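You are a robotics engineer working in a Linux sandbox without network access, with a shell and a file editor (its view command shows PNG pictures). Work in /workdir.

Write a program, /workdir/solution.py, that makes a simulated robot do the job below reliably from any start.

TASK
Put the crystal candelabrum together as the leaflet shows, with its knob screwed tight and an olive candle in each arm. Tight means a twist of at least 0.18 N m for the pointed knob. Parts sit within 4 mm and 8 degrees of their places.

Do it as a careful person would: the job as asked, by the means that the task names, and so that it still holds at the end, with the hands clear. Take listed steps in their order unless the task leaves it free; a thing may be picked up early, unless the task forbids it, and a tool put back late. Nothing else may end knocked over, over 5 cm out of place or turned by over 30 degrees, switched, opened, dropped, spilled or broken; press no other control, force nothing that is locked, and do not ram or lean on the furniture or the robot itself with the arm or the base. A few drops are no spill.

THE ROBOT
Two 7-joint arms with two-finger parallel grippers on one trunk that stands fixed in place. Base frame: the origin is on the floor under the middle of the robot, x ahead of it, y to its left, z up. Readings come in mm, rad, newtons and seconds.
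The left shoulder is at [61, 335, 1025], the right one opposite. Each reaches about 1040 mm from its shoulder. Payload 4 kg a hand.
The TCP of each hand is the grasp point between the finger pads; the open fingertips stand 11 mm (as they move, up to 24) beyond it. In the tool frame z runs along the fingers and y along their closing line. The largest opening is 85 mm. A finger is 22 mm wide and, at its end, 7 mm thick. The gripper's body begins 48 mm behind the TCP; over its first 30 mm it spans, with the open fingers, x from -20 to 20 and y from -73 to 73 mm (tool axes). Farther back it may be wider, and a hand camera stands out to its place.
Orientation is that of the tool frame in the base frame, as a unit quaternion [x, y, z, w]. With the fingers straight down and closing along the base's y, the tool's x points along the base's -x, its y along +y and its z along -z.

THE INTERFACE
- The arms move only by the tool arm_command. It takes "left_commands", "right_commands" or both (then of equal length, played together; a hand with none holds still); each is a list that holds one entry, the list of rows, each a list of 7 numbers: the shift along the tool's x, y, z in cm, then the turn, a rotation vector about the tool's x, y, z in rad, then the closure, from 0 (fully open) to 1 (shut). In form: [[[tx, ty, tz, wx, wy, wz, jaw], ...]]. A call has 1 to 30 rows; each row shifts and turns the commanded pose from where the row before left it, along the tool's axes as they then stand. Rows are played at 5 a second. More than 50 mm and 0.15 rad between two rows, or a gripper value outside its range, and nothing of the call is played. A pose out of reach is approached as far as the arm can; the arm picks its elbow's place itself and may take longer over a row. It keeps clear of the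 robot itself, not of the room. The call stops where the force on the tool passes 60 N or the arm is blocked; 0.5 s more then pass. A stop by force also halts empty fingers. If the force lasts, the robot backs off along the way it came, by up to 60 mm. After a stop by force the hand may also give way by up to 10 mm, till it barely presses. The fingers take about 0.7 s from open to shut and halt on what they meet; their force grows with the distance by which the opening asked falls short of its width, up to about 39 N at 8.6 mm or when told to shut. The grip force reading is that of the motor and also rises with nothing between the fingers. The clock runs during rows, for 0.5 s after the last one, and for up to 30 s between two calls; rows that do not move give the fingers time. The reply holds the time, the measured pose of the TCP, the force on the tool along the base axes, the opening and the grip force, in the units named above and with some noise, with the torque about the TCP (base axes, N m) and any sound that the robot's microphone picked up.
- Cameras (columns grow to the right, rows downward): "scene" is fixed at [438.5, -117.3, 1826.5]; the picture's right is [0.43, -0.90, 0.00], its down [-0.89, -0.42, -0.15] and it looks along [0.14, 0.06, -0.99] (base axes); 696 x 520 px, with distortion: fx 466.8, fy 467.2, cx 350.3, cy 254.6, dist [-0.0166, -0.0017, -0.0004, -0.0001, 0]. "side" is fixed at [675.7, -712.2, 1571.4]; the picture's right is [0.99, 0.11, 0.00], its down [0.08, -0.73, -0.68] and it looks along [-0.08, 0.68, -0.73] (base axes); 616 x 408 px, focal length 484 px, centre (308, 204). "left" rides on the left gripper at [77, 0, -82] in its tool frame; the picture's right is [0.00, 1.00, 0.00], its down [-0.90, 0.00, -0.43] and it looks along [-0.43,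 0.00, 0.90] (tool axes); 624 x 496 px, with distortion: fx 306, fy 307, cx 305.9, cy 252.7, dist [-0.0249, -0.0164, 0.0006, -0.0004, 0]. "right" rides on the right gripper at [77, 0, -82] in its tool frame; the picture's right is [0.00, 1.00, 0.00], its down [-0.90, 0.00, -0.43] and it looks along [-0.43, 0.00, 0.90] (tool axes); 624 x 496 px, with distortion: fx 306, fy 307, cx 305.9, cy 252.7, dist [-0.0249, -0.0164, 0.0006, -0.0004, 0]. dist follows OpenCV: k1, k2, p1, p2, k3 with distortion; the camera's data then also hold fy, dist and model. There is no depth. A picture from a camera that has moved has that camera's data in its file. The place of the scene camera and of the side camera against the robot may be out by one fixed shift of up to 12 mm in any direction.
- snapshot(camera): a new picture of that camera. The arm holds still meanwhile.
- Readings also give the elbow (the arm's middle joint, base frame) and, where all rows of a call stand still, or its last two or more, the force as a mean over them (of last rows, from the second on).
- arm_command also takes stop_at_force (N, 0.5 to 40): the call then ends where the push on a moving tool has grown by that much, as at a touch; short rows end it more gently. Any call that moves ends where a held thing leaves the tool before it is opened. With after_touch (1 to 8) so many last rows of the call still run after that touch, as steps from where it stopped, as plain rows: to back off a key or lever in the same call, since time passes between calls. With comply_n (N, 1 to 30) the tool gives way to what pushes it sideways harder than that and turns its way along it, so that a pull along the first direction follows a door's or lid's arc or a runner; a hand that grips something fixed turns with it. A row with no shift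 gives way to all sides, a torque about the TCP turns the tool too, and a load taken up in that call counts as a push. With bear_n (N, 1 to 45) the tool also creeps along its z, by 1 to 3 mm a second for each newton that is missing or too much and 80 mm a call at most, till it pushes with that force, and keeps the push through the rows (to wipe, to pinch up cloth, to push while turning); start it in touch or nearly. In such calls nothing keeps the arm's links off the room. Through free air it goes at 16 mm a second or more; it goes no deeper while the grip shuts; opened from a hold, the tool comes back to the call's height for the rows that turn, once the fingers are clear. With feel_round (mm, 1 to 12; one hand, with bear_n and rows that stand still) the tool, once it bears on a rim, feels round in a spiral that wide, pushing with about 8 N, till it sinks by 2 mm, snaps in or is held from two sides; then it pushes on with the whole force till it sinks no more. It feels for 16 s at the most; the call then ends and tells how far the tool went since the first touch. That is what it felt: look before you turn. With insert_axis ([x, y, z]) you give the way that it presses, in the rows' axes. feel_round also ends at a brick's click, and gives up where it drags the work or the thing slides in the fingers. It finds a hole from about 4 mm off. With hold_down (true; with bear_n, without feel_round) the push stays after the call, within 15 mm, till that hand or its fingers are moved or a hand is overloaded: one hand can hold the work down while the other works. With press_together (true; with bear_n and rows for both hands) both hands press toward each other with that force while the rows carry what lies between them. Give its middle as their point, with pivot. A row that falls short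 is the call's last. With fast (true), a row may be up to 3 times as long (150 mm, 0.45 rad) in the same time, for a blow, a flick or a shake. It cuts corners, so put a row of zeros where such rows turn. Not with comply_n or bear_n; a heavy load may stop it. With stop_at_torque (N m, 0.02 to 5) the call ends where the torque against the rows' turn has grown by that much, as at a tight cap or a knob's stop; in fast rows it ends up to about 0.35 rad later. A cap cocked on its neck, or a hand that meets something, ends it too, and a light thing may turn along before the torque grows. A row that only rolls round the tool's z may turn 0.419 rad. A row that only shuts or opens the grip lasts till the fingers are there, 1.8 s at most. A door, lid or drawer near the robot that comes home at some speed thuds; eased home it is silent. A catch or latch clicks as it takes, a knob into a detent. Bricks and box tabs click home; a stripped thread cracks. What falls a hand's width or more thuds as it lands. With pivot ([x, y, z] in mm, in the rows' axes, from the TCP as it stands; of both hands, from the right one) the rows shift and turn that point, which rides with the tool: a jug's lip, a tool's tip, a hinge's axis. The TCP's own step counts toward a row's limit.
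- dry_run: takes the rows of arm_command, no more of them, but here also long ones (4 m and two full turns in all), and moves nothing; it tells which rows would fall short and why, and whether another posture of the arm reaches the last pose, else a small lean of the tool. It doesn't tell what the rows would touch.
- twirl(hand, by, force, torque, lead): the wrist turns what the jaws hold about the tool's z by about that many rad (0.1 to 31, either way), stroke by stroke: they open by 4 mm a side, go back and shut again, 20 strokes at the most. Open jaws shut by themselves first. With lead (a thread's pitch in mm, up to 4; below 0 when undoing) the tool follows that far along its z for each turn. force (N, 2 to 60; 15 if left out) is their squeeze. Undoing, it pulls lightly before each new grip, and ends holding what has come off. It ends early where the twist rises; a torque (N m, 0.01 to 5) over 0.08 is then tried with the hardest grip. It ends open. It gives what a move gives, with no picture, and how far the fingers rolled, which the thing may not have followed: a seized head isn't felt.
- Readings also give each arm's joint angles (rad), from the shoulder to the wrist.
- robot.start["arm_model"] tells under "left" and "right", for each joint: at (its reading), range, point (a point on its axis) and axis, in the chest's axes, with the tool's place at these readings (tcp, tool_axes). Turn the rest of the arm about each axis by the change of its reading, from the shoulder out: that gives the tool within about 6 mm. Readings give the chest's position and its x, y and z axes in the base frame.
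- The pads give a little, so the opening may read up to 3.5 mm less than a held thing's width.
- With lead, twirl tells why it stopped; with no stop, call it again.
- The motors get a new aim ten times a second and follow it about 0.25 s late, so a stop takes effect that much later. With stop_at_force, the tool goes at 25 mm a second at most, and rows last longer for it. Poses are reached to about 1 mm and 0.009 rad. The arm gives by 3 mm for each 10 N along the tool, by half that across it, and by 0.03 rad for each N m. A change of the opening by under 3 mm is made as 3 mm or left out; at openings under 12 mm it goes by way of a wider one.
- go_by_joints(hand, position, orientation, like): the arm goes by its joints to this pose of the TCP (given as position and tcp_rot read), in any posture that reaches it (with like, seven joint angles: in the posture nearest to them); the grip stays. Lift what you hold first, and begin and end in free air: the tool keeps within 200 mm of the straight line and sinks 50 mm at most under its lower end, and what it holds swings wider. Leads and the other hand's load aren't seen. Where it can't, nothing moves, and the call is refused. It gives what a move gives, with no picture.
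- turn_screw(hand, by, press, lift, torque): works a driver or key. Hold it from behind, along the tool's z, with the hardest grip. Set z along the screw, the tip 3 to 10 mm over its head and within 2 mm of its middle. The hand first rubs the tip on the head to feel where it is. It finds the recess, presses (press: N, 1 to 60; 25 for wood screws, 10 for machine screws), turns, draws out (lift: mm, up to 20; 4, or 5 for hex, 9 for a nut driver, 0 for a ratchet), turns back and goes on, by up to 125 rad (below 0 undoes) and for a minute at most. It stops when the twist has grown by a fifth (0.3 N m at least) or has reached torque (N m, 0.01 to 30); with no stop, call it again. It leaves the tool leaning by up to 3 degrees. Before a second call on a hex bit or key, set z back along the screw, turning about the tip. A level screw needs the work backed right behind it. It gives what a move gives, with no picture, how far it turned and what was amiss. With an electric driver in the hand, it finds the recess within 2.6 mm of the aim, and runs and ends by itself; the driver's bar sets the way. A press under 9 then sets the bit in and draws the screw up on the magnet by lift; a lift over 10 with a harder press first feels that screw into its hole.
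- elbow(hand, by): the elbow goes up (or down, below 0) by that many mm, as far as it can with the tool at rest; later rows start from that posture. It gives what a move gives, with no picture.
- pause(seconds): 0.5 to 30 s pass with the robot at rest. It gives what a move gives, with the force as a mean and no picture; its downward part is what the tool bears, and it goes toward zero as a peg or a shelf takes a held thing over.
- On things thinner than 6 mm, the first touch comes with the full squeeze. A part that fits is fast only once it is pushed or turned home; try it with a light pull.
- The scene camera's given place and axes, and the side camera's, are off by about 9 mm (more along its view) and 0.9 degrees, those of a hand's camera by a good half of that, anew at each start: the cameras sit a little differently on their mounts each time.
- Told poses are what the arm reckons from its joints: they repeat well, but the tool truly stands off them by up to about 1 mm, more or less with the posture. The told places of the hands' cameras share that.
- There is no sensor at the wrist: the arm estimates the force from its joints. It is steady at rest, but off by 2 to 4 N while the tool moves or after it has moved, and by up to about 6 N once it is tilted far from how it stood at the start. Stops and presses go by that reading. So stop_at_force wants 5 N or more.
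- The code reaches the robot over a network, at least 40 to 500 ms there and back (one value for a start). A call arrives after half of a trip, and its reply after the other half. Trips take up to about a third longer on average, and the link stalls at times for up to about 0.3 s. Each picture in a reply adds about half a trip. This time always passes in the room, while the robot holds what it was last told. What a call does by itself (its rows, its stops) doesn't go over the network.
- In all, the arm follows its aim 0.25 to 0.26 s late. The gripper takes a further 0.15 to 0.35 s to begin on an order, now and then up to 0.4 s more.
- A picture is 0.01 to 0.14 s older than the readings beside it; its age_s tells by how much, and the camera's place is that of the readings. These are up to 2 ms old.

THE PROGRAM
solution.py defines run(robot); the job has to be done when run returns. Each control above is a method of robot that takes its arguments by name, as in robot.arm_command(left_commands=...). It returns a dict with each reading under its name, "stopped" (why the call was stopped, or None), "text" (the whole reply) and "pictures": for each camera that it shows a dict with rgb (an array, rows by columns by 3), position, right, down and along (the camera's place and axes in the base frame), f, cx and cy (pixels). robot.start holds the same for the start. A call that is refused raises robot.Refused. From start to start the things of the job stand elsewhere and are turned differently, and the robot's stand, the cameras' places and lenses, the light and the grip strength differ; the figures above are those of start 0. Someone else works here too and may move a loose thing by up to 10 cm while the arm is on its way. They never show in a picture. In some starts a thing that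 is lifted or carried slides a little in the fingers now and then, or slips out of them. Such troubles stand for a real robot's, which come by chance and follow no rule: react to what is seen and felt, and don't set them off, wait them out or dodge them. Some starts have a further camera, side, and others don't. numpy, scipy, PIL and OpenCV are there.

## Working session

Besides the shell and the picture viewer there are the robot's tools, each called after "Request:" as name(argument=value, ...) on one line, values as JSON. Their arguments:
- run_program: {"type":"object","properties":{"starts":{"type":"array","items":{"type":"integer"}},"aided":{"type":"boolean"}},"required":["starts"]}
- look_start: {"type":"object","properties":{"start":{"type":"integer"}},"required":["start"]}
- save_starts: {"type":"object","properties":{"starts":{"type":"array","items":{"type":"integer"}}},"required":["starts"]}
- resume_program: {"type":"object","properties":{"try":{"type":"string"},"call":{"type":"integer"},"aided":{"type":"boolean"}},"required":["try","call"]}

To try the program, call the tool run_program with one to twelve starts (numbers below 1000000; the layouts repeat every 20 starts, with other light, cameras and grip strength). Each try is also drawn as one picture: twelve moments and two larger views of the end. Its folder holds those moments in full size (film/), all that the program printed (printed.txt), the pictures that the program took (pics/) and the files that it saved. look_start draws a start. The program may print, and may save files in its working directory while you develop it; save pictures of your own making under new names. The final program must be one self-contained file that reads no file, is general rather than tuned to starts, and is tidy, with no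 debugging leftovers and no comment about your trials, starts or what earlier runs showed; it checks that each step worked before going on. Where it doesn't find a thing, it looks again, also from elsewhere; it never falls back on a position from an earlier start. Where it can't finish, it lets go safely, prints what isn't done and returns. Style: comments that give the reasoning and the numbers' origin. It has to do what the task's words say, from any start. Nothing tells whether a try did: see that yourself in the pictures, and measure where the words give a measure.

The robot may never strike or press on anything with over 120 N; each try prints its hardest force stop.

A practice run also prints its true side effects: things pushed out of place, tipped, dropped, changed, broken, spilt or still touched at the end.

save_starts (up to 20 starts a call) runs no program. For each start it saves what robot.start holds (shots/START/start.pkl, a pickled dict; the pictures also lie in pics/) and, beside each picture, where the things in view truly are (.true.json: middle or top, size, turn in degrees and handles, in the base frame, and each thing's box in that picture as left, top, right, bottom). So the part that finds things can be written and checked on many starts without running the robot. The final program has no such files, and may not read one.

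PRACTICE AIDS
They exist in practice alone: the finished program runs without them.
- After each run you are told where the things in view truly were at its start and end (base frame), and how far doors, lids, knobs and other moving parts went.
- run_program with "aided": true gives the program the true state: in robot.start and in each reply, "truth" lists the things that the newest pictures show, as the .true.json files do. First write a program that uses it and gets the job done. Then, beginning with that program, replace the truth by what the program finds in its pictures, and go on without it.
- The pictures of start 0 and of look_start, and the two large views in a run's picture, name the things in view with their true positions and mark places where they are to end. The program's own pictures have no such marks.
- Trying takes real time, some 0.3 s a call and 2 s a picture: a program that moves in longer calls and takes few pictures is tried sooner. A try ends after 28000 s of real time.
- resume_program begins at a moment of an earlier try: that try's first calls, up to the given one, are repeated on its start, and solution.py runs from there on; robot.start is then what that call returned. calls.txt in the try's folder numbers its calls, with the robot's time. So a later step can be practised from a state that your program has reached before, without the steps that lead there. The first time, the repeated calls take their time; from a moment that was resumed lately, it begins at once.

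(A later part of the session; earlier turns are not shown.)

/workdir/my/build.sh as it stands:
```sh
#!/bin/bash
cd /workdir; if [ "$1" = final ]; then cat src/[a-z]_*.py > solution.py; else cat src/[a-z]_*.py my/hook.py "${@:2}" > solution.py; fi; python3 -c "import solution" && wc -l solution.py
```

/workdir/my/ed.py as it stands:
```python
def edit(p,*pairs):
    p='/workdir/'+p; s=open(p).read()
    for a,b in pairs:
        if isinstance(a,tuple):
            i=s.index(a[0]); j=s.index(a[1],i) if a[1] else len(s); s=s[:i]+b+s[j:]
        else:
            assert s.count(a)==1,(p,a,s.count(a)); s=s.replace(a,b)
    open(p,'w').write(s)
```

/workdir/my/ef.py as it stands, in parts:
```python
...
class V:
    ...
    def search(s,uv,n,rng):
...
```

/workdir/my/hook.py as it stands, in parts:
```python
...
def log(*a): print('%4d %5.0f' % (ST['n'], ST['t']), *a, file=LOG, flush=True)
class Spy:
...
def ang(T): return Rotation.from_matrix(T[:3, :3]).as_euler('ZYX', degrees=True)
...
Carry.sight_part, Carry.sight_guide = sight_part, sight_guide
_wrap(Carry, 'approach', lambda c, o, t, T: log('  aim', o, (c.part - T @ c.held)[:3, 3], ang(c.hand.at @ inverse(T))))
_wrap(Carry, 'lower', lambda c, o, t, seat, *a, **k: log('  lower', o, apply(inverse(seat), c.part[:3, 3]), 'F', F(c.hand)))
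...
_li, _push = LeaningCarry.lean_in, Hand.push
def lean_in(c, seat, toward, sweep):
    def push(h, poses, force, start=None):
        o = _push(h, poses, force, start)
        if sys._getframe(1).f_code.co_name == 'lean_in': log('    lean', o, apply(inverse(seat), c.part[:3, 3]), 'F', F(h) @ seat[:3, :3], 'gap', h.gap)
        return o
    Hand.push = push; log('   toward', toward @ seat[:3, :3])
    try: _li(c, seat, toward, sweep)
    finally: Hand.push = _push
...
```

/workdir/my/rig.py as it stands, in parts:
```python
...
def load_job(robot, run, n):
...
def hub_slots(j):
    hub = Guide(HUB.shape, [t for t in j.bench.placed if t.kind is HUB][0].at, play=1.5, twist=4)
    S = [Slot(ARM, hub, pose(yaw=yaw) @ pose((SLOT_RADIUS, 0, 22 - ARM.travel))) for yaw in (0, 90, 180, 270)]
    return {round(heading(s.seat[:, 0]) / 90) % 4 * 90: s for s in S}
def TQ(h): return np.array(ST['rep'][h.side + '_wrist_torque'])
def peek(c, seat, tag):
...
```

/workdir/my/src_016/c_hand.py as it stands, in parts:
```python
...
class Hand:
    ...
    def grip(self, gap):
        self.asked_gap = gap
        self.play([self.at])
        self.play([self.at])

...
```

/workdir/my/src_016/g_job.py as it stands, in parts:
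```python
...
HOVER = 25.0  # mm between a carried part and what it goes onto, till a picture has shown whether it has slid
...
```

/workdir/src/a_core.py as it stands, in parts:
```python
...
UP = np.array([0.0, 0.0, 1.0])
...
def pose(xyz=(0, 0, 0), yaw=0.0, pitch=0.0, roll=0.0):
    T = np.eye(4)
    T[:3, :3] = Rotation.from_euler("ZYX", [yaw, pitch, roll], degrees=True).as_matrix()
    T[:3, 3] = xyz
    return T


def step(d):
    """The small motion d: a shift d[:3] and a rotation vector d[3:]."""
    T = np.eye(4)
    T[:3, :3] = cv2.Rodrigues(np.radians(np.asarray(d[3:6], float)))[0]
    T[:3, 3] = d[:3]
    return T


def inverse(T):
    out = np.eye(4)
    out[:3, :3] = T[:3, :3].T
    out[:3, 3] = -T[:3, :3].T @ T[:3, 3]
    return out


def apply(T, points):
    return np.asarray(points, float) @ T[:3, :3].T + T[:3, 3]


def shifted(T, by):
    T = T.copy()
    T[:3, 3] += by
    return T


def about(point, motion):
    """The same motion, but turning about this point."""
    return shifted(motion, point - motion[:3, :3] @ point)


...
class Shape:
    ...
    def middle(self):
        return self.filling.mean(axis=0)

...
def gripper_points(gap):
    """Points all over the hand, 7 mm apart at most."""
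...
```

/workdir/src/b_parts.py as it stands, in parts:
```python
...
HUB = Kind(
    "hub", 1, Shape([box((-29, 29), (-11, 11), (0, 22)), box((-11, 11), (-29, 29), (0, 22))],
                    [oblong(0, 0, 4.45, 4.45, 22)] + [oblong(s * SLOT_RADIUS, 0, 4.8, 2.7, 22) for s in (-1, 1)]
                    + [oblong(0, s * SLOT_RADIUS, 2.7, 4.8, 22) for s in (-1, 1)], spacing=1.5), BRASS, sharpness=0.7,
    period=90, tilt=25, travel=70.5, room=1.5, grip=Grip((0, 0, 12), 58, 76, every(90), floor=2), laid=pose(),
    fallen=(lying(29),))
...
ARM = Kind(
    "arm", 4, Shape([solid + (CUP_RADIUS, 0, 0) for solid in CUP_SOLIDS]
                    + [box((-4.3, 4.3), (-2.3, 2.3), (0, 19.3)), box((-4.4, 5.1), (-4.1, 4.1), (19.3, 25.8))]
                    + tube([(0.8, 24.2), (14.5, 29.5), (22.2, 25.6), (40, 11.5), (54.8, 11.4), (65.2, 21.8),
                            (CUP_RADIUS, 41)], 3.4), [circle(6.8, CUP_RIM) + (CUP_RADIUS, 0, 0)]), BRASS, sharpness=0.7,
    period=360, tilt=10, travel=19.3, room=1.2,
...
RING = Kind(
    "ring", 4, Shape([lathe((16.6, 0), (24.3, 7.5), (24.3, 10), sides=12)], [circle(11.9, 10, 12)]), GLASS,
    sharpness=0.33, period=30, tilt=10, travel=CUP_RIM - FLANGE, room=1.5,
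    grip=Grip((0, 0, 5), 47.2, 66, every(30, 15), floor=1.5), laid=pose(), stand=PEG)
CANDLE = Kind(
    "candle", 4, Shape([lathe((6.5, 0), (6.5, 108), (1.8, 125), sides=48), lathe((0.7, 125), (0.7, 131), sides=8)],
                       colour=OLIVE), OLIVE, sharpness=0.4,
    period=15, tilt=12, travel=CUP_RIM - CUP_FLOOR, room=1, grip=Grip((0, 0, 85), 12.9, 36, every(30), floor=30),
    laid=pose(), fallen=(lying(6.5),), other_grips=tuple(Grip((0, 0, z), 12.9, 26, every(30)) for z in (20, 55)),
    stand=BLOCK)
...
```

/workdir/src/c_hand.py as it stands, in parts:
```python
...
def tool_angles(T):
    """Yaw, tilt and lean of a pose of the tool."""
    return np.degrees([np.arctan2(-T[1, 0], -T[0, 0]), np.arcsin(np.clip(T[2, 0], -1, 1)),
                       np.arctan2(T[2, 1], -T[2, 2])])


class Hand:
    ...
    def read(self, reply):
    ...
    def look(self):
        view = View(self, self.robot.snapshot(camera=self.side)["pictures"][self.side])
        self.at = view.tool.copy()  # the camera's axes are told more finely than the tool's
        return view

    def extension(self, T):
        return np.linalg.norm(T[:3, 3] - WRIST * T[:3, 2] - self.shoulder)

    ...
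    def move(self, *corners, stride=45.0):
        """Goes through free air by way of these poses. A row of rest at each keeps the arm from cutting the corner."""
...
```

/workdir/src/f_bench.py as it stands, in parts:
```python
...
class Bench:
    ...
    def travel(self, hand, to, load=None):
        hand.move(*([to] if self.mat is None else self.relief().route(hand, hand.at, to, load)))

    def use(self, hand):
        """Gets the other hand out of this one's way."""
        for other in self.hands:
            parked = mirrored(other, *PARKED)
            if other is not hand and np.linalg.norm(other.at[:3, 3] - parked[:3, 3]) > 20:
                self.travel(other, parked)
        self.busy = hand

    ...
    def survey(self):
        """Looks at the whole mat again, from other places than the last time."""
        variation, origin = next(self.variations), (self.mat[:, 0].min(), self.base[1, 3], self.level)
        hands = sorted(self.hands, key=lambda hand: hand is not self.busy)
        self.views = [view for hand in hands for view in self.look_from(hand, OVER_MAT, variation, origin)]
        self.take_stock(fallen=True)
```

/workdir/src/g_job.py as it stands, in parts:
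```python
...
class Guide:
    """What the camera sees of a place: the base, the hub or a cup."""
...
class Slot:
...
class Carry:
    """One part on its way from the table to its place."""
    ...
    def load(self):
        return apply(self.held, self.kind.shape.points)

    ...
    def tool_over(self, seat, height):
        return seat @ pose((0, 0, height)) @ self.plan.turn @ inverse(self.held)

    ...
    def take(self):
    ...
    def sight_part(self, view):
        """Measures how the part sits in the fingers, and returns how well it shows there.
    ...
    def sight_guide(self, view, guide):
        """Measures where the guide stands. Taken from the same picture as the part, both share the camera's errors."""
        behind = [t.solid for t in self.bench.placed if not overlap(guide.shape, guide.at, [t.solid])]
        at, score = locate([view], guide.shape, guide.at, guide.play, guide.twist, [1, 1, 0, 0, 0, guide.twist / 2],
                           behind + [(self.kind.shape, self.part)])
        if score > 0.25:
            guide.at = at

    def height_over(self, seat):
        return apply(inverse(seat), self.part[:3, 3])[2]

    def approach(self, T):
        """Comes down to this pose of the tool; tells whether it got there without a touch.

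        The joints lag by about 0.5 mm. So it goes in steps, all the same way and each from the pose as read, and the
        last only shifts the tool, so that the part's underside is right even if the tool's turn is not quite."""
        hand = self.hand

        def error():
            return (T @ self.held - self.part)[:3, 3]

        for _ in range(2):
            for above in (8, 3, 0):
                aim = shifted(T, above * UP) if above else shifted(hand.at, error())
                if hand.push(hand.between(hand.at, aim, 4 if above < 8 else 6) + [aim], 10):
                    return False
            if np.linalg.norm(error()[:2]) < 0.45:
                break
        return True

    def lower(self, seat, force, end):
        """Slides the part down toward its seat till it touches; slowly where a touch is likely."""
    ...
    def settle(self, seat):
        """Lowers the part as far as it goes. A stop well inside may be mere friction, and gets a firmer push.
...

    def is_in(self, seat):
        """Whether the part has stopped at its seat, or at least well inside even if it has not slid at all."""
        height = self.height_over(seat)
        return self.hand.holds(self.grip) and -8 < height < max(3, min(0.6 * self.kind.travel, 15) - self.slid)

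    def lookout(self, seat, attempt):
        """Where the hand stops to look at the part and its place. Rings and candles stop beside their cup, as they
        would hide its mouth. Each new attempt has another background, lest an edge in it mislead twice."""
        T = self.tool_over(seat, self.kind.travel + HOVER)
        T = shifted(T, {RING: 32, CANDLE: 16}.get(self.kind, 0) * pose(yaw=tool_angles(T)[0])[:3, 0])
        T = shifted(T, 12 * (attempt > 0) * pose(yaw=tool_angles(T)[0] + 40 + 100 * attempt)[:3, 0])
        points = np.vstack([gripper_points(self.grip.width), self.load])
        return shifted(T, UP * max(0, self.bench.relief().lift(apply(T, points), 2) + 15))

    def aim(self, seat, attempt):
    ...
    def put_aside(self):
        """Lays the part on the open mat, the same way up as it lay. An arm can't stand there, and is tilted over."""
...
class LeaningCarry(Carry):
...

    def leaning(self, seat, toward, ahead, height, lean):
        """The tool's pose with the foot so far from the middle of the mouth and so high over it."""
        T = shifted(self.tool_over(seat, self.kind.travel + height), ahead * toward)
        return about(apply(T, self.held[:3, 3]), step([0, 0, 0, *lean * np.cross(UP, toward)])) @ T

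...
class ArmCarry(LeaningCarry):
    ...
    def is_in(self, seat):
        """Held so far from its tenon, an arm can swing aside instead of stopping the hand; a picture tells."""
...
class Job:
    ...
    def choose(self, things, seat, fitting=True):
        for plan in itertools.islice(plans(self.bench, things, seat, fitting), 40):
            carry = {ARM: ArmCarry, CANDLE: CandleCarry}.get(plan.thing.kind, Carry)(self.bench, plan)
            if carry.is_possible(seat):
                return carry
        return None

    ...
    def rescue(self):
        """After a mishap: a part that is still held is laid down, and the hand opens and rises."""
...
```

View /tmp/v.png

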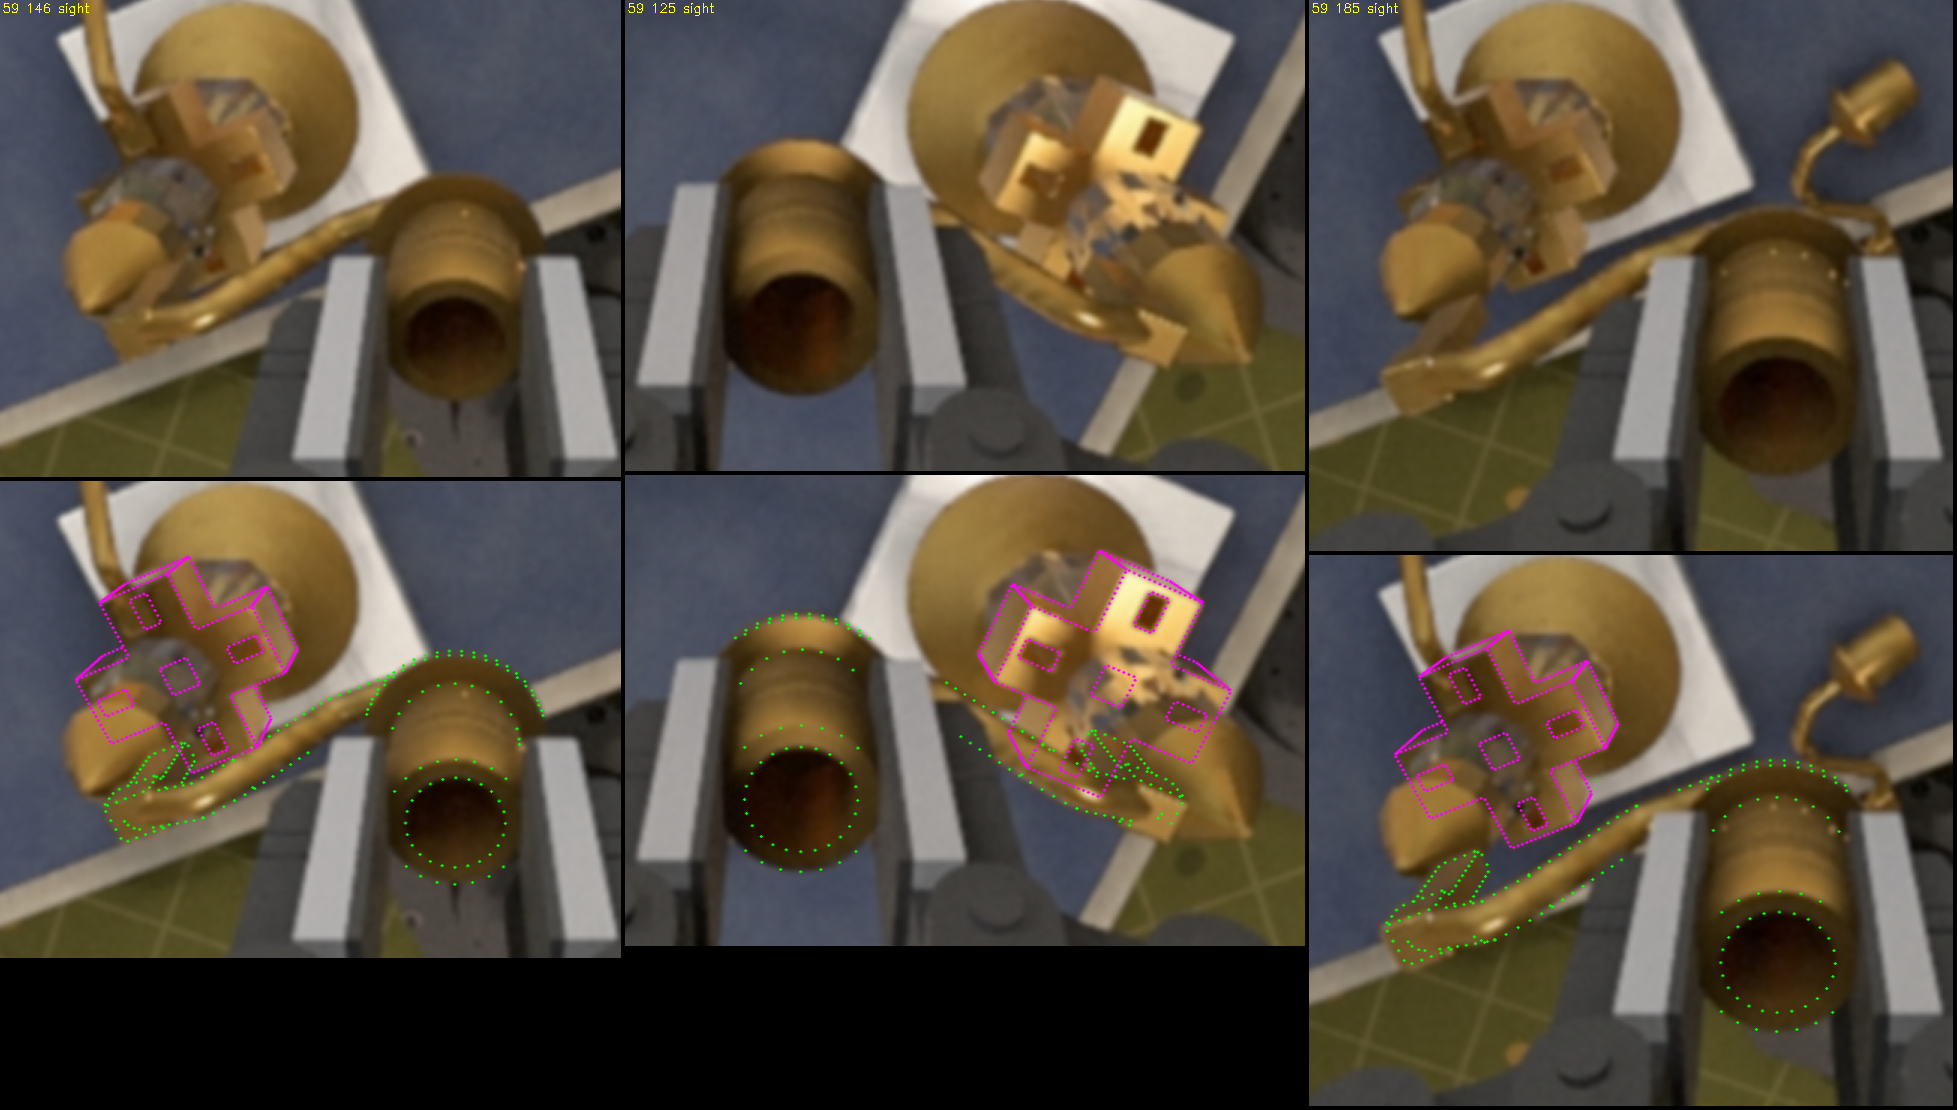

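```bash
cd /workdir; cat > my/stats.py <<'EOF'
import sys,re,glob
for f in sorted(glob.glob(f'/workdir/runs/{sys.argv[1]}*/log.txt')):
    out=[]; 
    for l in open(f):
        m=re.search(r'PLAN \S+ (\w+)',l)
        if m and 'NO PLAN' not in l: out.append([m.group(1)[:3]+('M' if 'MOVE' in l else ''),0,'',9])
        if not out: continue
        if 'part d' in l: out[-1][1]+=1
        if ' feel ' in l: out[-1][2]+='f'
        if 'MISHAP' in l: out[-1][2]+='!'
        if 'aim False' in l: out[-1][2]+='t'
        m=re.search(r'shows \w+ .* s(\S+)',l)
        if m: out[-1][3]=float(m.group(1))
    print(f.split('/')[-2],' '.join('%s%d%s%s'%(k,n,e,'(%.2f)'%s if s<0.65 else '') for k,n,e,s in out), l.split()[1]+'s')
EOF
python3 my/stats.py 021; grep -h "is_in" runs/021*/log.txt | awk '{printf "%s ", $NF}'; echo; grep -B3 -A12 "MISHAP" runs/021_start5[46]/log.txt | grep -i "hub\|stock" | cut -c1-400 | sed 's/candle[^;]*;//g; s/ring[^;]*;//g; s/arm[^;]*;//g'
```

```text
021_start54 lar1 hub0! hub1 sma1 kno1f arm1 arm1 arm1 arm1 rin1 rin1 rin1 rin1 can1 can1 can1 can1 775s
021_start55 lar1 hub1 sma1 kno1f arm2 arm1 arm1 arm1 rin1 rin1 rin1 rin1 can1 can1 can1 can1 916s
021_start56 lar1 hub0! hub1 sma1 kno1f arm1 arm1 arm1 arm1 rin1 rin1 rin1 rin1 can1 can1 can1 can1 780s
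021_start57 lar1 hub1 sma1 kno0! kno1f arm1 arm2 arm1 arm3 rin1 rin1 rin1 rin1 can1 can1 can1 can1 934s
021_start58 lar1 hub1 sma1 kno1f arm1 arm1 arm1 arm3 rin1 rin1 rin1 rin1 can1 can1 can1 can1 859s
021_start59 lar1 hub1 sma1 kno1f arm1 arm1!(0.03) arm1 arm1!!!!!!(0.19) 835s
1.00 0.88 1.04 0.95 0.92 0.92 1.05 0.86 0.96 0.74 1.06 0.85 1.02 0.98 1.05 0.90 1.17 0.90 1.06 0.88 0.89 0.83 0.98 
runs/021_start54/log.txt-  52    87 PLAN 0.3s hub  (0, 0, 12) left from [575. 125. 757.] [180.  25.   0.] to [605. -10. 833.] [180.  25.   0.]
runs/021_start54/log.txt:  54    91 MISHAP <run_path>.Mishap: the hub is not where it was
runs/021_start54/log.txt-  80   113 stock 4.6s base [605.7 -10.4 745. ] -0.0 off [ 0.2 -0.3  0.3] mat [ 525.7 -365.4] [865.7 344.6] missing {}
runs/021_start54/log.txt-  80   113               knob [ 575. -136.  757.]  s1.02;  small bead [ 661. -136.  763.]  
runs/021_start54/log.txt-  82   121 PLAN 0.2s hub  (0, 0, 12) left from [615.  85. 757.] [87.5 25.   0. ] to [605. -10. 833.] [90. 25.  0.]
runs/021_start56/log.txt-  49    83 PLAN 0.2s hub  (0, 0, 12) left from [575. 126. 756.] [180.  25.   0.] to [605. -10. 832.] [179.9  25.    0. ]
runs/021_start56/log.txt:  51    87 MISHAP <run_path>.Mishap: the hub is not where it was
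runs/021_start56/log.txt-  77   108 stock 5.1s base [605.4 -10.2 744.4] -0.07 off [-0.1 -0.8  0.4] mat [ 525.4 -365.2] [865.4 344.8] missing {}
runs/021_start56/log.txt-  77   108                knob [ 575. -136.  756.]  s0.95;  small
runs/021_start56/log.txt-  79   117 PLAN 0.2s hub  (0, 0, 12) left from [571. 195. 756.] [270.8  25.    0. ] to [605. -10. 832.] [179.9  25.    0. ]
```

```bash
cd /workdir; python3 - <<'EOF'
import re
for s in (55,57,58):
    L=open(f'runs/021_start{s}/log.txt').read().split('\n'); idx=[i for i,l in enumerate(L) if 'PLAN' in l]+[len(L)]
    for a,b in zip(idx,idx[1:]):
        if ' arm ' in L[a] and sum('part d' in l for l in L[a:b])>1:
            print(s); print('\n'.join(l[5:150] for l in L[a:b] if 'pre d' not in l and 'took' not in l))
EOF
```

```text
55
  442 PLAN 0.2s arm  (65.6, 0, 58) left from [566. 253. 786.] [23.1 14.   2.6] to [626. -11. 836.] [112.3  15.    0. ]
  459   part d [-0.7  0.1  0.6] [ 0.1  0.3 -0.1] s0.51 j7 44
  459   guide d [1.1 3.5 0. ] [605.2  -7.4 832.8] yaw -0.3 s0.60
  459    toward [0.6 0.8 0. ]
  470   aim True [ 0.1 -0.7  0.3] [ 0.1 -0.1  0.1]
  472   lower True [-1.5 -2.3 21.7] F [ 3.5 -1.7  0.3]
  473     lean False [-1.6 -2.2 21.7] F [ 3.5 -0.8  1.4] gap 19.2
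  474     lean False [-1.7  0.6 19. ] F [ 1.6 -0.1  0.6] gap 19.2
  476     lean True [-1.   1.  18.7] F [ 3.  -2.2 -0.6] gap 19.2
  480   part d [ 0.3 -1.  -0.2] [-0.  -0.3 -0.9] s0.62 j7 43
  480   guide d [-0.4 -0.   0. ] [604.8  -7.4 832.8] yaw -0.2 s0.58
  480    toward [0.6 0.8 0. ]
  492   aim True [-0.2  0.4  0.7] [-0.   0.1  0.4]
  495   lower True [-1.1 -1.4 20.8] F [-0.6 -1.3  0.8]
  496     lean False [-0.7  0.3 19.1] F [-3.1 -1.4  0.5] gap 19.2
  498     lean False [-0.4  0.6 17.4] F [ 3.3 -0.4 -0.4] gap 19.2
  500   lower True [-0.8  1.2 10.7] F [-1.7 -0.3 -5.7]
  503   lower True [-0.5 -0.6 -0.1] F [1.9 0.2 0.1]
  503   is_in True ratio 0.92
  508   shows True [0.1 0.5 0. ] s1.03
57
  544 PLAN 0.1s arm  (65.6, 0, 58) left from [752. 253. 786.] [156.5   9.   -2.5] to [605. -30. 835.] [156.1  10.    0. ]
  558   part d [1.3 0.4 0.6] [-0.7 -0.3  0.4] s0.67 j7 -19
  558   guide d [0.1 0.3 0. ] [605.2  -8.1 832.5] yaw -0.4 s0.52
  558    toward [ 0.6 -0.8  0. ]
  568   aim True [ 0.3 -0.   1.4] [0.  0.3 0.2]
  570   lower True [-1.4  2.7 21.2] F [-0.1 -4.7  1.6]
  571     lean False [-1.4  0.9 20.9] F [3.9 2.2 4. ] gap 19.6
  572     lean False [-1.4  1.  20.9] F [2.7 2.8 5. ] gap 19.6
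  573     lean False [-1.2 -0.5 20.7] F [1.  3.2 4.5] gap 19.6
  575     lean True [-1.  -0.8 20.8] F [ 2.  -0.5  1.9] gap 19.6
  577   part d [-0.5  0.5  0.6] [-0.1  0.6  0.5] s0.60 j7 -21
  577   guide d [-0.2  0.5  0. ] [605.   -7.6 832.5] yaw -0.3 s0.42
  577    toward [ 0.6 -0.8  0. ]
  581   aim True [ 0.1 -0.4 -0.2] [-0.2  0.4 -0.1]
  582   lower True [-1.   2.2 21.2] F [ 1.1 -1.2  3.1]
  584     lean False [-0.9  0.6 21. ] F [-0.6  2.7  3.8] gap 19.6
  584     lean False [ 0.1 -0.5 19.1] F [1.  1.9 0.2] gap 19.6
  586     lean False [-0.2 -0.2 16.9] F [ 1.  -0.9  1.3] gap 19.6
  588   lower True [ 0.1 -0.2  1.5] F [ 0.  -2.4  2.3]
  588   is_in True ratio 0.98
  592   shows True [-0.3 -1.   0. ] s1.10
57
  626 PLAN 0.1s arm  (65.6, 0, 58) left from [628. 252. 786.] [157.3   9.   -2.5] to [584.  -9. 835.] [67.1 10.   0. ]
  643   part d [ 0.2 -1.   0.4] [-0.4 -0.2 -0.4] s0.56 j7 71
  643   guide d [0.2 1.  0. ] [606.   -7.8 832.5] yaw -0.5 s0.51
  643    toward [ 0.6 -0.8  0. ]
  652   aim True [ 0.1 -1.   0.9] [ 0.  -0.3 -0.1]
  653   lower True [-1.5  2.3 21.4] F [-2.8 -0.8  3.1]
  654     lean False [-1.6  1.8 21.2] F [1.9 1.3 2.9] gap 19.3
  655     lean False [-1.4 -0.3 20.3] F [3.1 1.  2.3] gap 19.6
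  656     lean False [-1.1 -0.8 20.3] F [2.1 2.  2.3] gap 19.6
  657     lean True [-0.9 -1.3 19.8] F [1.9 1.  4.9] gap 19.6
  659   part d [-0.2 -1.5 -0.1] [-0.2  0.3 -1.3] s0.58 j7 70
  659   guide d [0.8 0.1 0. ] [606.8  -7.8 832.5] yaw -0.4 s0.51
  659    toward [ 0.6 -0.8  0. ]
  667   aim True [ 0.  -0.2  0.1] [-0.1 -0.3 -0.1]
  668   lower True [-1.4  1.9 22. ] F [-4.1  0.5  3.9]
  669     lean False [-1.3  0.6 21.4] F [4.6 1.3 3.5] gap 19.6
  670     lean False [-1.2 -0.  21. ] F [2.6 2.3 3.6] gap 19.6
  671     lean False [-1.2 -1.1 20.9] F [0.5 2.4 3.1] gap 19.6
  672     lean True [-1.3 -1.1 21.1] F [ 0.3 -0.9  0.1] gap 19.6
  675   part d [-0.4 -1.1 -0.4] [ 0.   0.5 -1.1] s0.61 j7 70
  675   guide d [-0.3  0.   0. ] [606.5  -7.8 832.5] yaw -0.3 s0.56
  675    toward [ 0.6 -0.8  0. ]
  685   aim True [ 0.3  1.7 -0.4] [0.2 0.1 0. ]
  686   lower True [-1.2  1.2 21.8] F [0.1 1.5 2.3]
  688     lean False [-0.  -1.4 19. ] F [0.5 0.8 1.2] gap 19.6
  689     lean False [-0.2 -1.8 16.6] F [0.5 1.1 1.1] gap 19.6
  692   lower True [-0.1 -1.   0.8] F [-0.4  0.4  1.7]
  692   is_in True ratio 0.90
  695   shows True [-0.2  0.7  0. ] s1.04
58
  515 PLAN 0.1s arm  (65.6, 0, 58) left from [752. 253. 786.] [156.9   9.   -2.5] to [584. -10. 835.] [68.2 10.   0. ]
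  533   part d [ 0.2 -1.   0.4] [-0.7 -0.3  0.3] s0.57 j7 71
  533   guide d [0.4 0.1 0. ] [605.6  -9.8 832.5] yaw 0.4 s0.54
  533    toward [ 0.6 -0.8  0. ]
  543   aim True [ 0.3  0.3 -0.2] [ 0.3 -0.4 -0. ]
  544   lower True [-1.6  1.3 21.3] F [-4.4  1.1 -0.5]
  546     lean False [-1.8  0.8 21.2] F [3.9 0.6 1.1] gap 19.6
  547     lean False [-2.  -0.4 21.1] F [2.8 1.2 0.6] gap 19.6
  548     lean False [-1.9 -0.7 20.9] F [1.5 1.6 0.2] gap 19.6
  549     lean True [-1.6 -0.8 21.2] F [ 2.6 -0.4 -1.6] gap 19.6
  551   part d [ 0.2 -0.3  0.2] [ 0.2 -0.2 -0.5] s0.50 j7 70
  551   guide d [0.6 0.  0. ] [606.2  -9.8 832.5] yaw 0.1 s0.50
  551    toward [ 0.6 -0.8  0. ]
  560   aim True [0.3 0.3 0.1] [-0.5 -0.4 -0.1]
  562   lower True [-1.8  0.8 21.3] F [-2.9  0.7 -1.6]
  563     lean False [-1.8 -0.5 21.6] F [1.5 1.  0. ] gap 19.6
  564     lean False [-1.6 -0.6 21.4] F [0.7 2.4 0.2] gap 19.6
  565     lean False [-1.6 -0.9 21.3] F [-0.3  2.5 -0.3] gap 19.6
  566     lean True [-1.5 -1.5 21.6] F [ 1.8 -0.5 -1.4] gap 19.6
  570   part d [ 0.6 -0.4  0.2] [-0.4  0.  -0.8] s0.56 j7 70
  570   guide d [-0.6  0.   0. ] [605.6  -9.8 832.5] yaw 0.6 s0.48
  570    toward [ 0.6 -0.8  0. ]
  581   aim True [1.5 0.1 0.1] [ 0.  -0.1  0.1]
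  583   lower True [-2.6  1.6 19.9] F [-0.8  0.8  0. ]
  584     lean False [-1.2  0.2 19.7] F [ 0.3 -0.9  1.8] gap 19.6
  585     lean False [-0.5 -1.7 17.5] F [-2.  -0.2 -2.1] gap 19.6
  587     lean False [-1.2 -1.5 14.7] F [ 1.3 -0.8 -1.3] gap 19.6
  589   lower True [-1.1 -1.2 -0.3] F [-0.8  0.6 -2.4]
  589   is_in True ratio 0.88
  594   shows True [ 0. -0.  0.] s0.97
```

```bash
cd /workdir; python3 - <<'EOF'
import re,glob
for f in sorted(glob.glob('runs/021*/log.txt')):
    cur=None
    for l in open(f):
        if 'toward' in l: cur=[]; 
        elif cur is not None:
            m=re.search(r'(lower|lean) (\w+) \[([^\]]*)\]',l)
            if m: cur.append(m.group(1)[1]+m.group(2)[0]+'('+','.join(m.group(3).split())+')')
            elif 'aim' not in l: print(f[-10:-8],' '.join(cur)); cur=None
EOF
```

```text
54 oT(-1.5,-1.6,21.1) eF(-0.5,0.5,18.) eF(-0.5,0.,16.4) oT(-0.5,0.,1.)
54 oT(-1.7,1.5,21.4) eF(-0.6,0.,17.1) eF(-0.5,0.1,16.4) oT(-0.5,0.1,0.8)
54 oT(-1.5,-2.3,20.8) eF(-0.3,-0.3,18.1) eF(-0.6,-0.9,15.7) oT(-0.3,-1.4,0.3)
54 oT(-1.6,2.2,21.1) eF(-0.2,-0.4,17.9) eF(-0.6,-0.3,15.6) oT(-0.3,-0.1,0.7)
55 oT(-1.5,-2.3,21.7) eF(-1.6,-2.2,21.7) eF(-1.7,0.6,19.) eT(-1.,1.,18.7)
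55 oT(-1.1,-1.4,20.8) eF(-0.7,0.3,19.1) eF(-0.4,0.6,17.4) oT(-0.8,1.2,10.7) oT(-0.5,-0.6,-0.1)
55 oT(-1.3,2.1,21.2) eF(-1.5,0.7,20.8) eF(-1.2,0.4,20.6) eF(-1.2,0.1,20.6) eT(-0.2,-0.2,16.5) oT(-0.2,0.5,3.1) oT(0.1,0.7,1.9)
55 oT(-1.5,-0.9,20.8) eF(-0.8,-0.5,18.9) eT(-0.3,-0.,15.4) oT(-0.5,-0.4,1.1)
55 oT(-1.7,2.2,21.2) eF(-0.3,0.2,17.7) eF(-0.,0.6,16.4) oT(-0.6,0.9,0.9)
56 oT(-1.2,-1.7,20.2) eF(-0.,-0.3,16.6) eF(-0.2,-0.3,15.6) oT(-0.1,-0.6,0.3)
56 oT(-1.4,2.1,20.5) eF(0.3,0.3,17.2) eF(0.7,0.2,15.4) oT(0.4,1.1,0.)
56 oT(-1.3,-1.9,21.6) eF(-1.1,-0.3,20.2) eT(-0.3,0.,17.7) oT(-0.7,-0.6,1.1)
56 oT(-1.7,2.8,22.1) eF(-1.6,2.5,21.9) eF(-1.6,0.4,21.6) eF(-1.2,-1.5,20.8) eF(-0.4,-1.,15.9) oT(-0.6,-0.5,1.4)
57 oT(-0.9,-1.7,18.7) eF(-1.,-0.5,18.6) eF(-0.7,-0.1,18.2) eF(0.2,0.1,18.) eT(0.7,-0.1,14.5) oT(0.3,0.4,-0.8)
57 oT(-1.4,2.7,21.2) eF(-1.4,0.9,20.9) eF(-1.4,1.,20.9) eF(-1.2,-0.5,20.7) eT(-1.,-0.8,20.8)
57 oT(-1.,2.2,21.2) eF(-0.9,0.6,21.) eF(0.1,-0.5,19.1) eF(-0.2,-0.2,16.9) oT(0.1,-0.2,1.5)
57 oT(-1.3,-1.1,20.8) eF(-0.8,-0.1,19.2) eF(-0.4,0.,15.2) oT(-0.7,-0.4,1.3)
57 oT(-1.5,2.3,21.4) eF(-1.6,1.8,21.2) eF(-1.4,-0.3,20.3) eF(-1.1,-0.8,20.3) eT(-0.9,-1.3,19.8)
57 oT(-1.4,1.9,22.) eF(-1.3,0.6,21.4) eF(-1.2,-0.,21.) eF(-1.2,-1.1,20.9) eT(-1.3,-1.1,21.1)
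57 oT(-1.2,1.2,21.8) eF(-0.,-1.4,19.) eF(-0.2,-1.8,16.6) oT(-0.1,-1.,0.8)
58 oT(-1.2,-1.3,20.6) eF(-0.3,0.9,18.3) eF(-0.3,0.5,16.3) oT(-0.6,0.7,0.6)
58 oT(-0.9,2.1,19.7) eF(0.3,1.,18.7) eF(0.7,1.1,18.9) eF(1.2,0.7,18.7) eF(0.5,1.6,16.2) oT(0.8,1.8,0.3)
58 oT(-1.2,-1.8,21.) eF(-1.1,-0.7,19.4) eF(-0.6,-0.1,16.8) oT(-1.,-0.7,0.5)
58 oT(-1.6,1.3,21.3) eF(-1.8,0.8,21.2) eF(-2.,-0.4,21.1) eF(-1.9,-0.7,20.9) eT(-1.6,-0.8,21.2)
58 oT(-1.8,0.8,21.3) eF(-1.8,-0.5,21.6) eF(-1.6,-0.6,21.4) eF(-1.6,-0.9,21.3) eT(-1.5,-1.5,21.6)
58 oT(-2.6,1.6,19.9) eF(-1.2,0.2,19.7) eF(-0.5,-1.7,17.5) eF(-1.2,-1.5,14.7) oT(-1.1,-1.2,-0.3)
59 oT(-0.8,-1.3,19.5) eF(0.5,-0.3,17.3) eF(0.4,-1.2,15.5) oT(1.1,-1.7,-1.1)
59 
59 oT(-1.5,2.,20.3) eF(0.1,0.1,17.9) eF(0.2,0.6,15.6) oT(0.,0.8,-0.)
59 oT(-0.7,-2.4,20.5) eF(-0.7,-1.1,18.9) eT(0.,-1.2,16.) oT(-0.3,-1.4,0.2)
```

```bash
cd /workdir/my; python3 - <<'EOF'
from ed import edit
edit('src/g_job.py',
(('    def leaning(self','    def is_in(self, seat):\n        """Held so far'),
'''    def leaning(self, seat, toward, height, lean):
        """The tool's pose with the foot so high over the mouth."""
        T = self.tool_over(seat, self.kind.travel + height)
        return about(apply(T, self.held[:3, 3]), step([0, 0, 0, *lean * np.cross(UP, toward)])) @ T

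    def lean_in(self, seat, toward, path, way=UP):
        """The foot comes down on the first point of the path, and slides along the others till it drops in.

        Aiming 2.5 mm under the touch presses with about 3 N; more would twist the part in the fingers. The paths
        end well beyond the mouth, since friction in the joints makes the foot lag by up to 4 mm."""
        mouth, lean = self.kind.travel, self.LEAN
        first, *stages = (shifted(seat, offset) for offset in path)
        if not self.approach(self.leaning(first, toward, 3, lean), way):
            return
        self.lower(seat, 5, end=mouth - 10)
        touch = self.height_over(seat) - mouth
        aim = self.leaning(first, toward, touch, lean)
        for stage in stages if touch > -4 else ():
            start, aim = aim, self.leaning(stage, toward, touch - 2.5, lean)
            if self.hand.push([aim, aim], 8, start):
                aim = None
            if aim is None or self.height_over(seat) < mouth + touch - 1.2:
                break
        reached = shifted(seat, (self.part - seat)[:3, 3] * (1, 1, 0))
        self.hand.push([self.leaning(shifted(reached, 0.5 * (s - 1) * toward), toward, touch - 4.5 + 2 * s, lean * s)
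                        for s in (0.8, 0.6, 0.4, 0.2, 0, 0)], 6, aim)
        if self.height_over(seat) < mouth + touch - 3:
            self.settle(seat)


class CandleCarry(LeaningCarry):
    def enter(self, slot, attempt):
        if attempt % 4 == 0:  # the cup gives way a little, so a straight push mostly does
            super().enter(slot, attempt)
        else:
            self.lean_in(self.aim(slot.seat, attempt - 1), self.away, np.outer((-1.2, 0.4, 1.2, 2.2), self.away))


class ArmCarry(LeaningCarry):
    PATH = np.array([(-0.8, -1.8, 0), (1, 0.5, 0), (2.4, 1.6, 0), (3.8, 2.2, 0), (5.2, 2.4, 0)])  # outward, sideways

    def enter(self, slot, attempt):
        """The small bead reaches to the edge of the slot, so the tenon comes from outside, an outer corner first."""
        seat = self.aim(slot.seat, attempt)
        sides = [seat[:3, :3] * (1, sign, 1) for sign in (-1, 1)]
        axes = min(sides, key=lambda axes: self.hand.extension(self.leaning(seat, axes[:, 1], 0, self.LEAN)))
        self.lean_in(seat, axes @ (0.6, 0.8, 0), self.PATH @ axes.T, way=axes @ (0.4, 0, 1))

'''),
('''    def approach(self, T):
        """Comes down to this pose of the tool; tells whether it got there without a touch.
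''','''    def approach(self, T, way=UP):
        """Comes from that way to this pose of the tool; tells whether it got there without a touch.
'''),
('shifted(T, above * UP) if above','shifted(T, above * way) if above'))
edit('my/hook.py',
('def lean_in(c, seat, toward, sweep):','def lean_in(c, seat, toward, *a, **k):'),('_li(c, seat, toward, sweep)','_li(c, seat, toward, *a, **k)'),
("lambda c, o, t, T: log('  aim'","lambda c, o, t, T, *a: log('  aim'"))
EOF
cat > /workdir/my/exp3.py <<'EOF'
def _run(robot):
    j = load_job(robot, '021_start59', 137); b = j.bench; slot = hub_slots(j)[270]
    c = j.carry = j.choose([t for t in b.loose if t.kind is ARM], slot.seat); c.take(); hand = c.hand
    b.travel(hand, c.lookout(slot.seat, 0), c.load)
    for k, off in enumerate(((0, 0), (0, 0), (-0.7, 0), (0, 0.7), (0, -0.7), (0.7, 0))):
        v = hand.look(); c.clearest = max(c.clearest, c.sight_part(v)); c.sight_guide(v, slot.guide)
        log('TRIAL', off, 'slid %.1f' % c.slid, 'twist', ang(c.plan.grasp @ c.held))
        s2 = Slot(ARM, Guide(HUB.shape, slot.guide.at, 1), slot.offset @ pose((*off, 0)))
        c.enter(s2, 0); log('RESULT', c.is_in(slot.seat))
        hand.move(shifted(hand.at, (ARM.travel + 5 - c.height_over(slot.seat)) * UP), shifted(c.tool_over(slot.seat, ARM.travel + 15), 5 * slot.seat[:3, 0]), c.lookout(slot.seat, 0), stride=10)
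    c.put_aside(); b.survey(); b.use(None)
EOF
cd /workdir; ls runs/021_start59/state*; sed -i 's/^def TQ(h)/#CUT\ndef TQ(h)/' my/rig.py; sed -i '/^#CUT/,$d' my/rig.py; my/build.sh dev my/rig.py my/exp3.py; grep -n "^ *13[5-9]\|^13[5-9]" runs/021_start59/calls.txt | cut -c1-120
```

```text
runs/021_start59/state_030.pkl
runs/021_start59/state_051.pkl
runs/021_start59/state_070.pkl
runs/021_start59/state_088.pkl
runs/021_start59/state_115.pkl
runs/021_start59/state_137.pkl
runs/021_start59/state_197.pkl
runs/021_start59/state_219.pkl
1717 solution.py
135:135 512.0 s arm_command
136:136 513.8 s arm_command
137:137 514.1 s snapshot
138:138 514.7 s dry_run
139:139 517.7 s arm_command
```

```bash
cd /workdir/my; python3 - <<'EOF'
from ed import edit
edit('src/g_job.py',
(('    def lookout(self','        points = np.vstack([gripper_points(self.grip.width)'),
'''    def lookout(self, seat, attempt):
        """Where the hand stops to look at the part and its place. Rings and candles stop beside their cup, as they
        would hide its mouth, and arms stay clear of the small bead. Each new attempt has another background, lest an
        edge in it mislead twice."""
        T = self.tool_over(seat, self.kind.travel + HOVER)
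        away = pose(yaw=tool_angles(T)[0])[:3, 0]
        T = shifted(T, {RING: 32 * away, CANDLE: 16 * away, ARM: 13 * seat[:3, 0]}.get(self.kind, 0))
        T = shifted(T, (attempt > 0) * apply(pose(yaw=40 + 100 * attempt), 12 * away))
'''))
EOF
cd /workdir; sed -i 's/, shifted(c.tool_over(slot.seat, ARM.travel + 15), 5 \* slot.seat\[:3, 0\]), c.lookout(slot.seat, 0)/, c.lookout(slot.seat, k % 2 * k)/' my/exp3.py; my/build.sh dev; timeout 300 python3 my/mock.py 3 | tail; python3 my/stats.py ../../tmp/mock3; my/build.sh dev my/rig.py my/exp3.py
```

```text
1690 solution.py
done: the candelabrum is together
mock3 lar1 hub1(0.63) sma1 kno1 arm2 arm4 arm2 arm6 rin1 rin1 rin1 rin1 can1 can1 can1 can1 950s
1719 solution.py
```

Request:
resume_program(try="021_start59", call=137)

```text
start 59: the program crashed; ended at 527 s after 8 calls; force stops 0; side effects: none; picture: runs/022_start59/film.png
truly, at the start (base frame, mm): large crystal bead middle [670.0, 125.0, 771.0], turned -90.0 degrees; small crystal bead middle [660.0, -135.0, 763.0], turned -90.0 degrees; slotted hub middle [575.0, 125.0, 756.0], turned -90.0 degrees; candle arm middle [751.0, 266.0, 781.0], turned -90.0 degrees; candle arm middle [689.0, 266.0, 781.0], turned -90.0 degrees; candle arm middle [627.0, 266.0, 781.0], turned -90.0 degrees; candle arm middle [565.0, 266.0, 781.0], turned -90.0 degrees; crystal drip ring middle [710.0, -220.0, 750.0], turned -90.0 degrees; crystal drip ring middle [710.0, -315.0, 750.0], turned -90.0 degrees; crystal drip ring middle [792.0, -220.0, 750.0], turned -90.0 degrees; crystal drip ring middle [792.0, -315.0, 750.0], turned -90.0 degrees; olive candle middle [560.0, -230.0, 807.0], turned -90.0 degrees; olive candle middle [560.0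, -310.0, 807.0], turned -90.0 degrees; olive candle middle [625.0, -230.0, 807.0], turned -90.0 degrees; olive candle middle [625.0, -310.0, 807.0], turned -90.0 degrees; pointed knob middle [575.0, -135.0, 763.0], turned -90.0 degrees
truly, at the end (base frame, mm): large crystal bead middle [605.0, -10.0, 807.0], turned -91.0 degrees; small crystal bead middle [605.0, -9.0, 873.0], turned -92.0 degrees; slotted hub middle [606.0, -10.0, 844.0], turned -90.0 degrees; candle arm middle [751.0, 266.0, 781.0], turned -90.0 degrees; candle arm middle [689.0, 266.0, 781.0], turned -90.0 degrees; candle arm middle [628.0, 266.0, 781.0], turned -89.0 degrees; candle arm middle [666.0, -11.0, 869.0], turned -1.0 degrees; crystal drip ring middle [710.0, -220.0, 750.0], turned -90.0 degrees; crystal drip ring middle [710.0, -315.0, 750.0], turned -90.0 degrees; crystal drip ring middle [792.0, -220.0, 750.0], turned -90.0 degrees; crystal drip ring middle [792.0, -315.0, 750.0], turned -90.0 degrees; olive candle middle [560.0, -230.0, 807.0], turned -90.0 degrees; olive candle middle [560.0, -310.0, 807.0], turned -90.0 degrees; olive candle middle [625.0, -230.0, 807.0], turned -90.0 degrees; olive candle middle [625.0, -310.0, 807.0], turned -90.0 degrees; pointed knob middle [605.0, -10.0, 909.0], turned -130.0 degrees
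Traceback (most recent call last):
  File "solution.py", line 1688, in run
    try: _run(Spy(robot))
         ~~~~^^^^^^^^^^^^
  File "solution.py", line 1711, in _run
    c = j.carry = j.choose([t for t in b.loose if t.kind is ARM], slot.seat); c.take(); hand = c.hand
                                                                              ~~~~~~^^
  File "solution.py", line 1611, in new
    t = _time.process_time(); out = old(self, *a, **k); after(self, out, _time.process_time() - t, *a, **k); return out
                                    ~~~^^^^^^^^^^^^^^^
  File "solution.py", line 1225, in take
    hand.move(shifted(hand.at, 24 * UP), stride=8)  # gently off its pin or out of its block
    ~~~~~~~~~^^^^^^^^^^^^^^^^^^^^^^^^^^^^^^^^^^^^^
  File "solution.py", line 627, in move
    raise Mishap(stopped or f"the {self.side} hand fell short of its aim by {distance:.0f} mm")
<run_path>.Mishap: stopped in row 5 (left hand): the held thing left the tool; the commanded pose is now the measured one
```

```bash
cd /workdir; cat runs/022_start59/log.txt | cut -c1-170; python3 - <<'EOF'
import pickle,numpy as np
C=pickle.load(open('runs/022_start59/replies.pkl','rb'))
for n,name,kw,rep in C: print(n,name,rep.get('time'),rep.get('left_position'),rep.get('left_finger_gap'),rep.get('left_gripper_force'),rep.get('stopped'))
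EOF
```

```text
   2   516 PLAN 0.3s arm  (65.6, 0, 58) left from [627. 252. 785.] [157.4   9.   -2.5] to [604. -30. 835.] [157.5  10.    0. ]
   4   519   pre d [-0.7 -0.   0. ] [-89.5   2.7   0. ] s1.12 j7 -3
   8   527    ! arm_command stopped in row 5 (left hand): the held thing left the tool; the commanded pose is now the measured one []
   8   527 end
1 pause 515.6 [691.5, -8.8, 957.9] 42.1 0.0 None
2 dry_run None None None None None
3 arm_command 519.2 [624.4, 236.6, 869.1] 42.1 0.2 None
4 snapshot None None None None None
5 arm_command 522.7 [625.0, 237.0, 817.8] 42.1 0.0 None
6 arm_command 524.8 [625.0, 236.5, 817.9] 19.1 22.2 None
7 arm_command 525.8 [625.0, 236.5, 817.8] 19.1 22.8 None
8 arm_command 527.3 [625.6, 236.5, 842.4] 0.0 18.3 stopped in row 5 (left hand): the held thing left the tool; the commanded pose is now the measured one
```

```bash
cd /workdir
cat > my/exp3.py <<'EOF'
_take = Carry.take
def take_high(c, by):
    g = c.plan.grasp; c.plan.grasp = shifted(g, by * UP); c.held = inverse(c.plan.grasp)
    try: c.take()
    finally: c.held = c.held @ c.plan.grasp @ inverse(g) if False else shifted(c.held, (inverse(g) - inverse(c.plan.grasp))[:3, 3]); c.plan.grasp = g
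def _run(robot):
    j = load_job(robot, '021_start59', 137); b = j.bench; slot = hub_slots(j)[180]
    for _ in range(2):
        c = j.carry = j.choose([t for t in b.loose if t.kind is ARM and t.middle[0] > 720], slot.seat); hand = c.hand
        try: take_high(c, 15); break
        except Mishap as m: log('MISHAP', m); j.rescue(); b.loose += [] if c.thing in b.loose else [c.thing]
    b.travel(hand, c.lookout(slot.seat, 0), c.load)
    for k, off in enumerate(((0, 0), (0, 0), (-0.7, 0), (0, 0.7), (0, -0.7), (0.7, 0))):
        v = hand.look(); c.clearest = max(c.clearest, c.sight_part(v)); c.sight_guide(v, slot.guide)
        log('TRIAL', off, 'slid %.1f' % c.slid, 'twist', ang(c.plan.grasp @ c.held))
        s2 = Slot(ARM, Guide(HUB.shape, slot.guide.at, 1), slot.offset @ pose((*off, 0)))
        c.enter(s2, 0); log('RESULT', c.is_in(slot.seat))
        hand.move(shifted(hand.at, (ARM.travel + 8 - c.height_over(slot.seat)) * UP), c.lookout(slot.seat, k % 2 * k), stride=10)
    c.put_aside(); b.survey(); b.use(None)
EOF
my/build.sh dev my/rig.py my/exp3.py
```

```text
1727 solution.py
```

Request:
resume_program(try="021_start59", call=137)

```text
start 59: the program crashed; ended at 588 s after 45 calls; force stops 0; side effects: none; picture: runs/023_start59/film.png
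truly, at the start (base frame, mm): large crystal bead middle [670.0, 125.0, 771.0], turned -90.0 degrees; small crystal bead middle [660.0, -135.0, 763.0], turned -90.0 degrees; slotted hub middle [575.0, 125.0, 756.0], turned -90.0 degrees; candle arm middle [751.0, 266.0, 781.0], turned -90.0 degrees; candle arm middle [689.0, 266.0, 781.0], turned -90.0 degrees; candle arm middle [627.0, 266.0, 781.0], turned -90.0 degrees; candle arm middle [565.0, 266.0, 781.0], turned -90.0 degrees; crystal drip ring middle [710.0, -220.0, 750.0], turned -90.0 degrees; crystal drip ring middle [710.0, -315.0, 750.0], turned -90.0 degrees; crystal drip ring middle [792.0, -220.0, 750.0], turned -90.0 degrees; crystal drip ring middle [792.0, -315.0, 750.0], turned -90.0 degrees; olive candle middle [560.0, -230.0, 807.0], turned -90.0 degrees; olive candle middle [560.0, -310.0, 807.0], turned -90.0 degrees; olive candle middle [625.0, -230.0, 807.0], turned -90.0 degrees; olive candle middle [625.0, -310.0, 807.0], turned -90.0 degrees; pointed knob middle [575.0, -135.0, 763.0], turned -90.0 degrees
truly, at the end (base frame, mm): large crystal bead middle [593.0, -4.0, 807.0], turned -95.0 degrees; small crystal bead middle [594.0, -4.0, 873.0], turned -97.0 degrees; slotted hub middle [594.0, -4.0, 844.0], turned -95.0 degrees; candle arm middle [534.0, 1.0, 869.0], turned 175.0 degrees; candle arm middle [689.0, 266.0, 781.0], turned -90.0 degrees; candle arm middle [627.0, 266.0, 781.0], turned -90.0 degrees; candle arm middle [654.0, -9.0, 869.0], turned -5.0 degrees; crystal drip ring middle [710.0, -220.0, 750.0], turned -90.0 degrees; crystal drip ring middle [710.0, -315.0, 750.0], turned -90.0 degrees; crystal drip ring middle [792.0, -220.0, 750.0], turned -90.0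 degrees; crystal drip ring middle [792.0, -315.0, 750.0], turned -90.0 degrees; olive candle middle [560.0, -230.0, 807.0], turned -90.0 degrees; olive candle middle [560.0, -310.0, 807.0], turned -90.0 degrees; olive candle middle [625.0, -230.0, 807.0], turned -90.0 degrees; olive candle middle [625.0, -310.0, 807.0], turned -90.0 degrees; pointed knob middle [593.0, -4.0, 909.0], turned -135.0 degrees
Traceback (most recent call last):
  File "solution.py", line 1688, in run
    try: _run(Spy(robot))
         ~~~~^^^^^^^^^^^^
  File "solution.py", line 1726, in _run
    hand.move(shifted(hand.at, (ARM.travel + 8 - c.height_over(slot.seat)) * UP), c.lookout(slot.seat, k % 2 * k), stride=10)
    ~~~~~~~~~^^^^^^^^^^^^^^^^^^^^^^^^^^^^^^^^^^^^^^^^^^^^^^^^^^^^^^^^^^^^^^^^^^^^^^^^^^^^^^^^^^^^^^^^^^^^^^^^^^^^^^^^^^^^^^^^
  File "solution.py", line 627, in move
    raise Mishap(stopped or f"the {self.side} hand fell short of its aim by {distance:.0f} mm")
<run_path>.Mishap: stopped in row 5 (left hand): the held thing left the tool; the commanded pose is now the measured one
```

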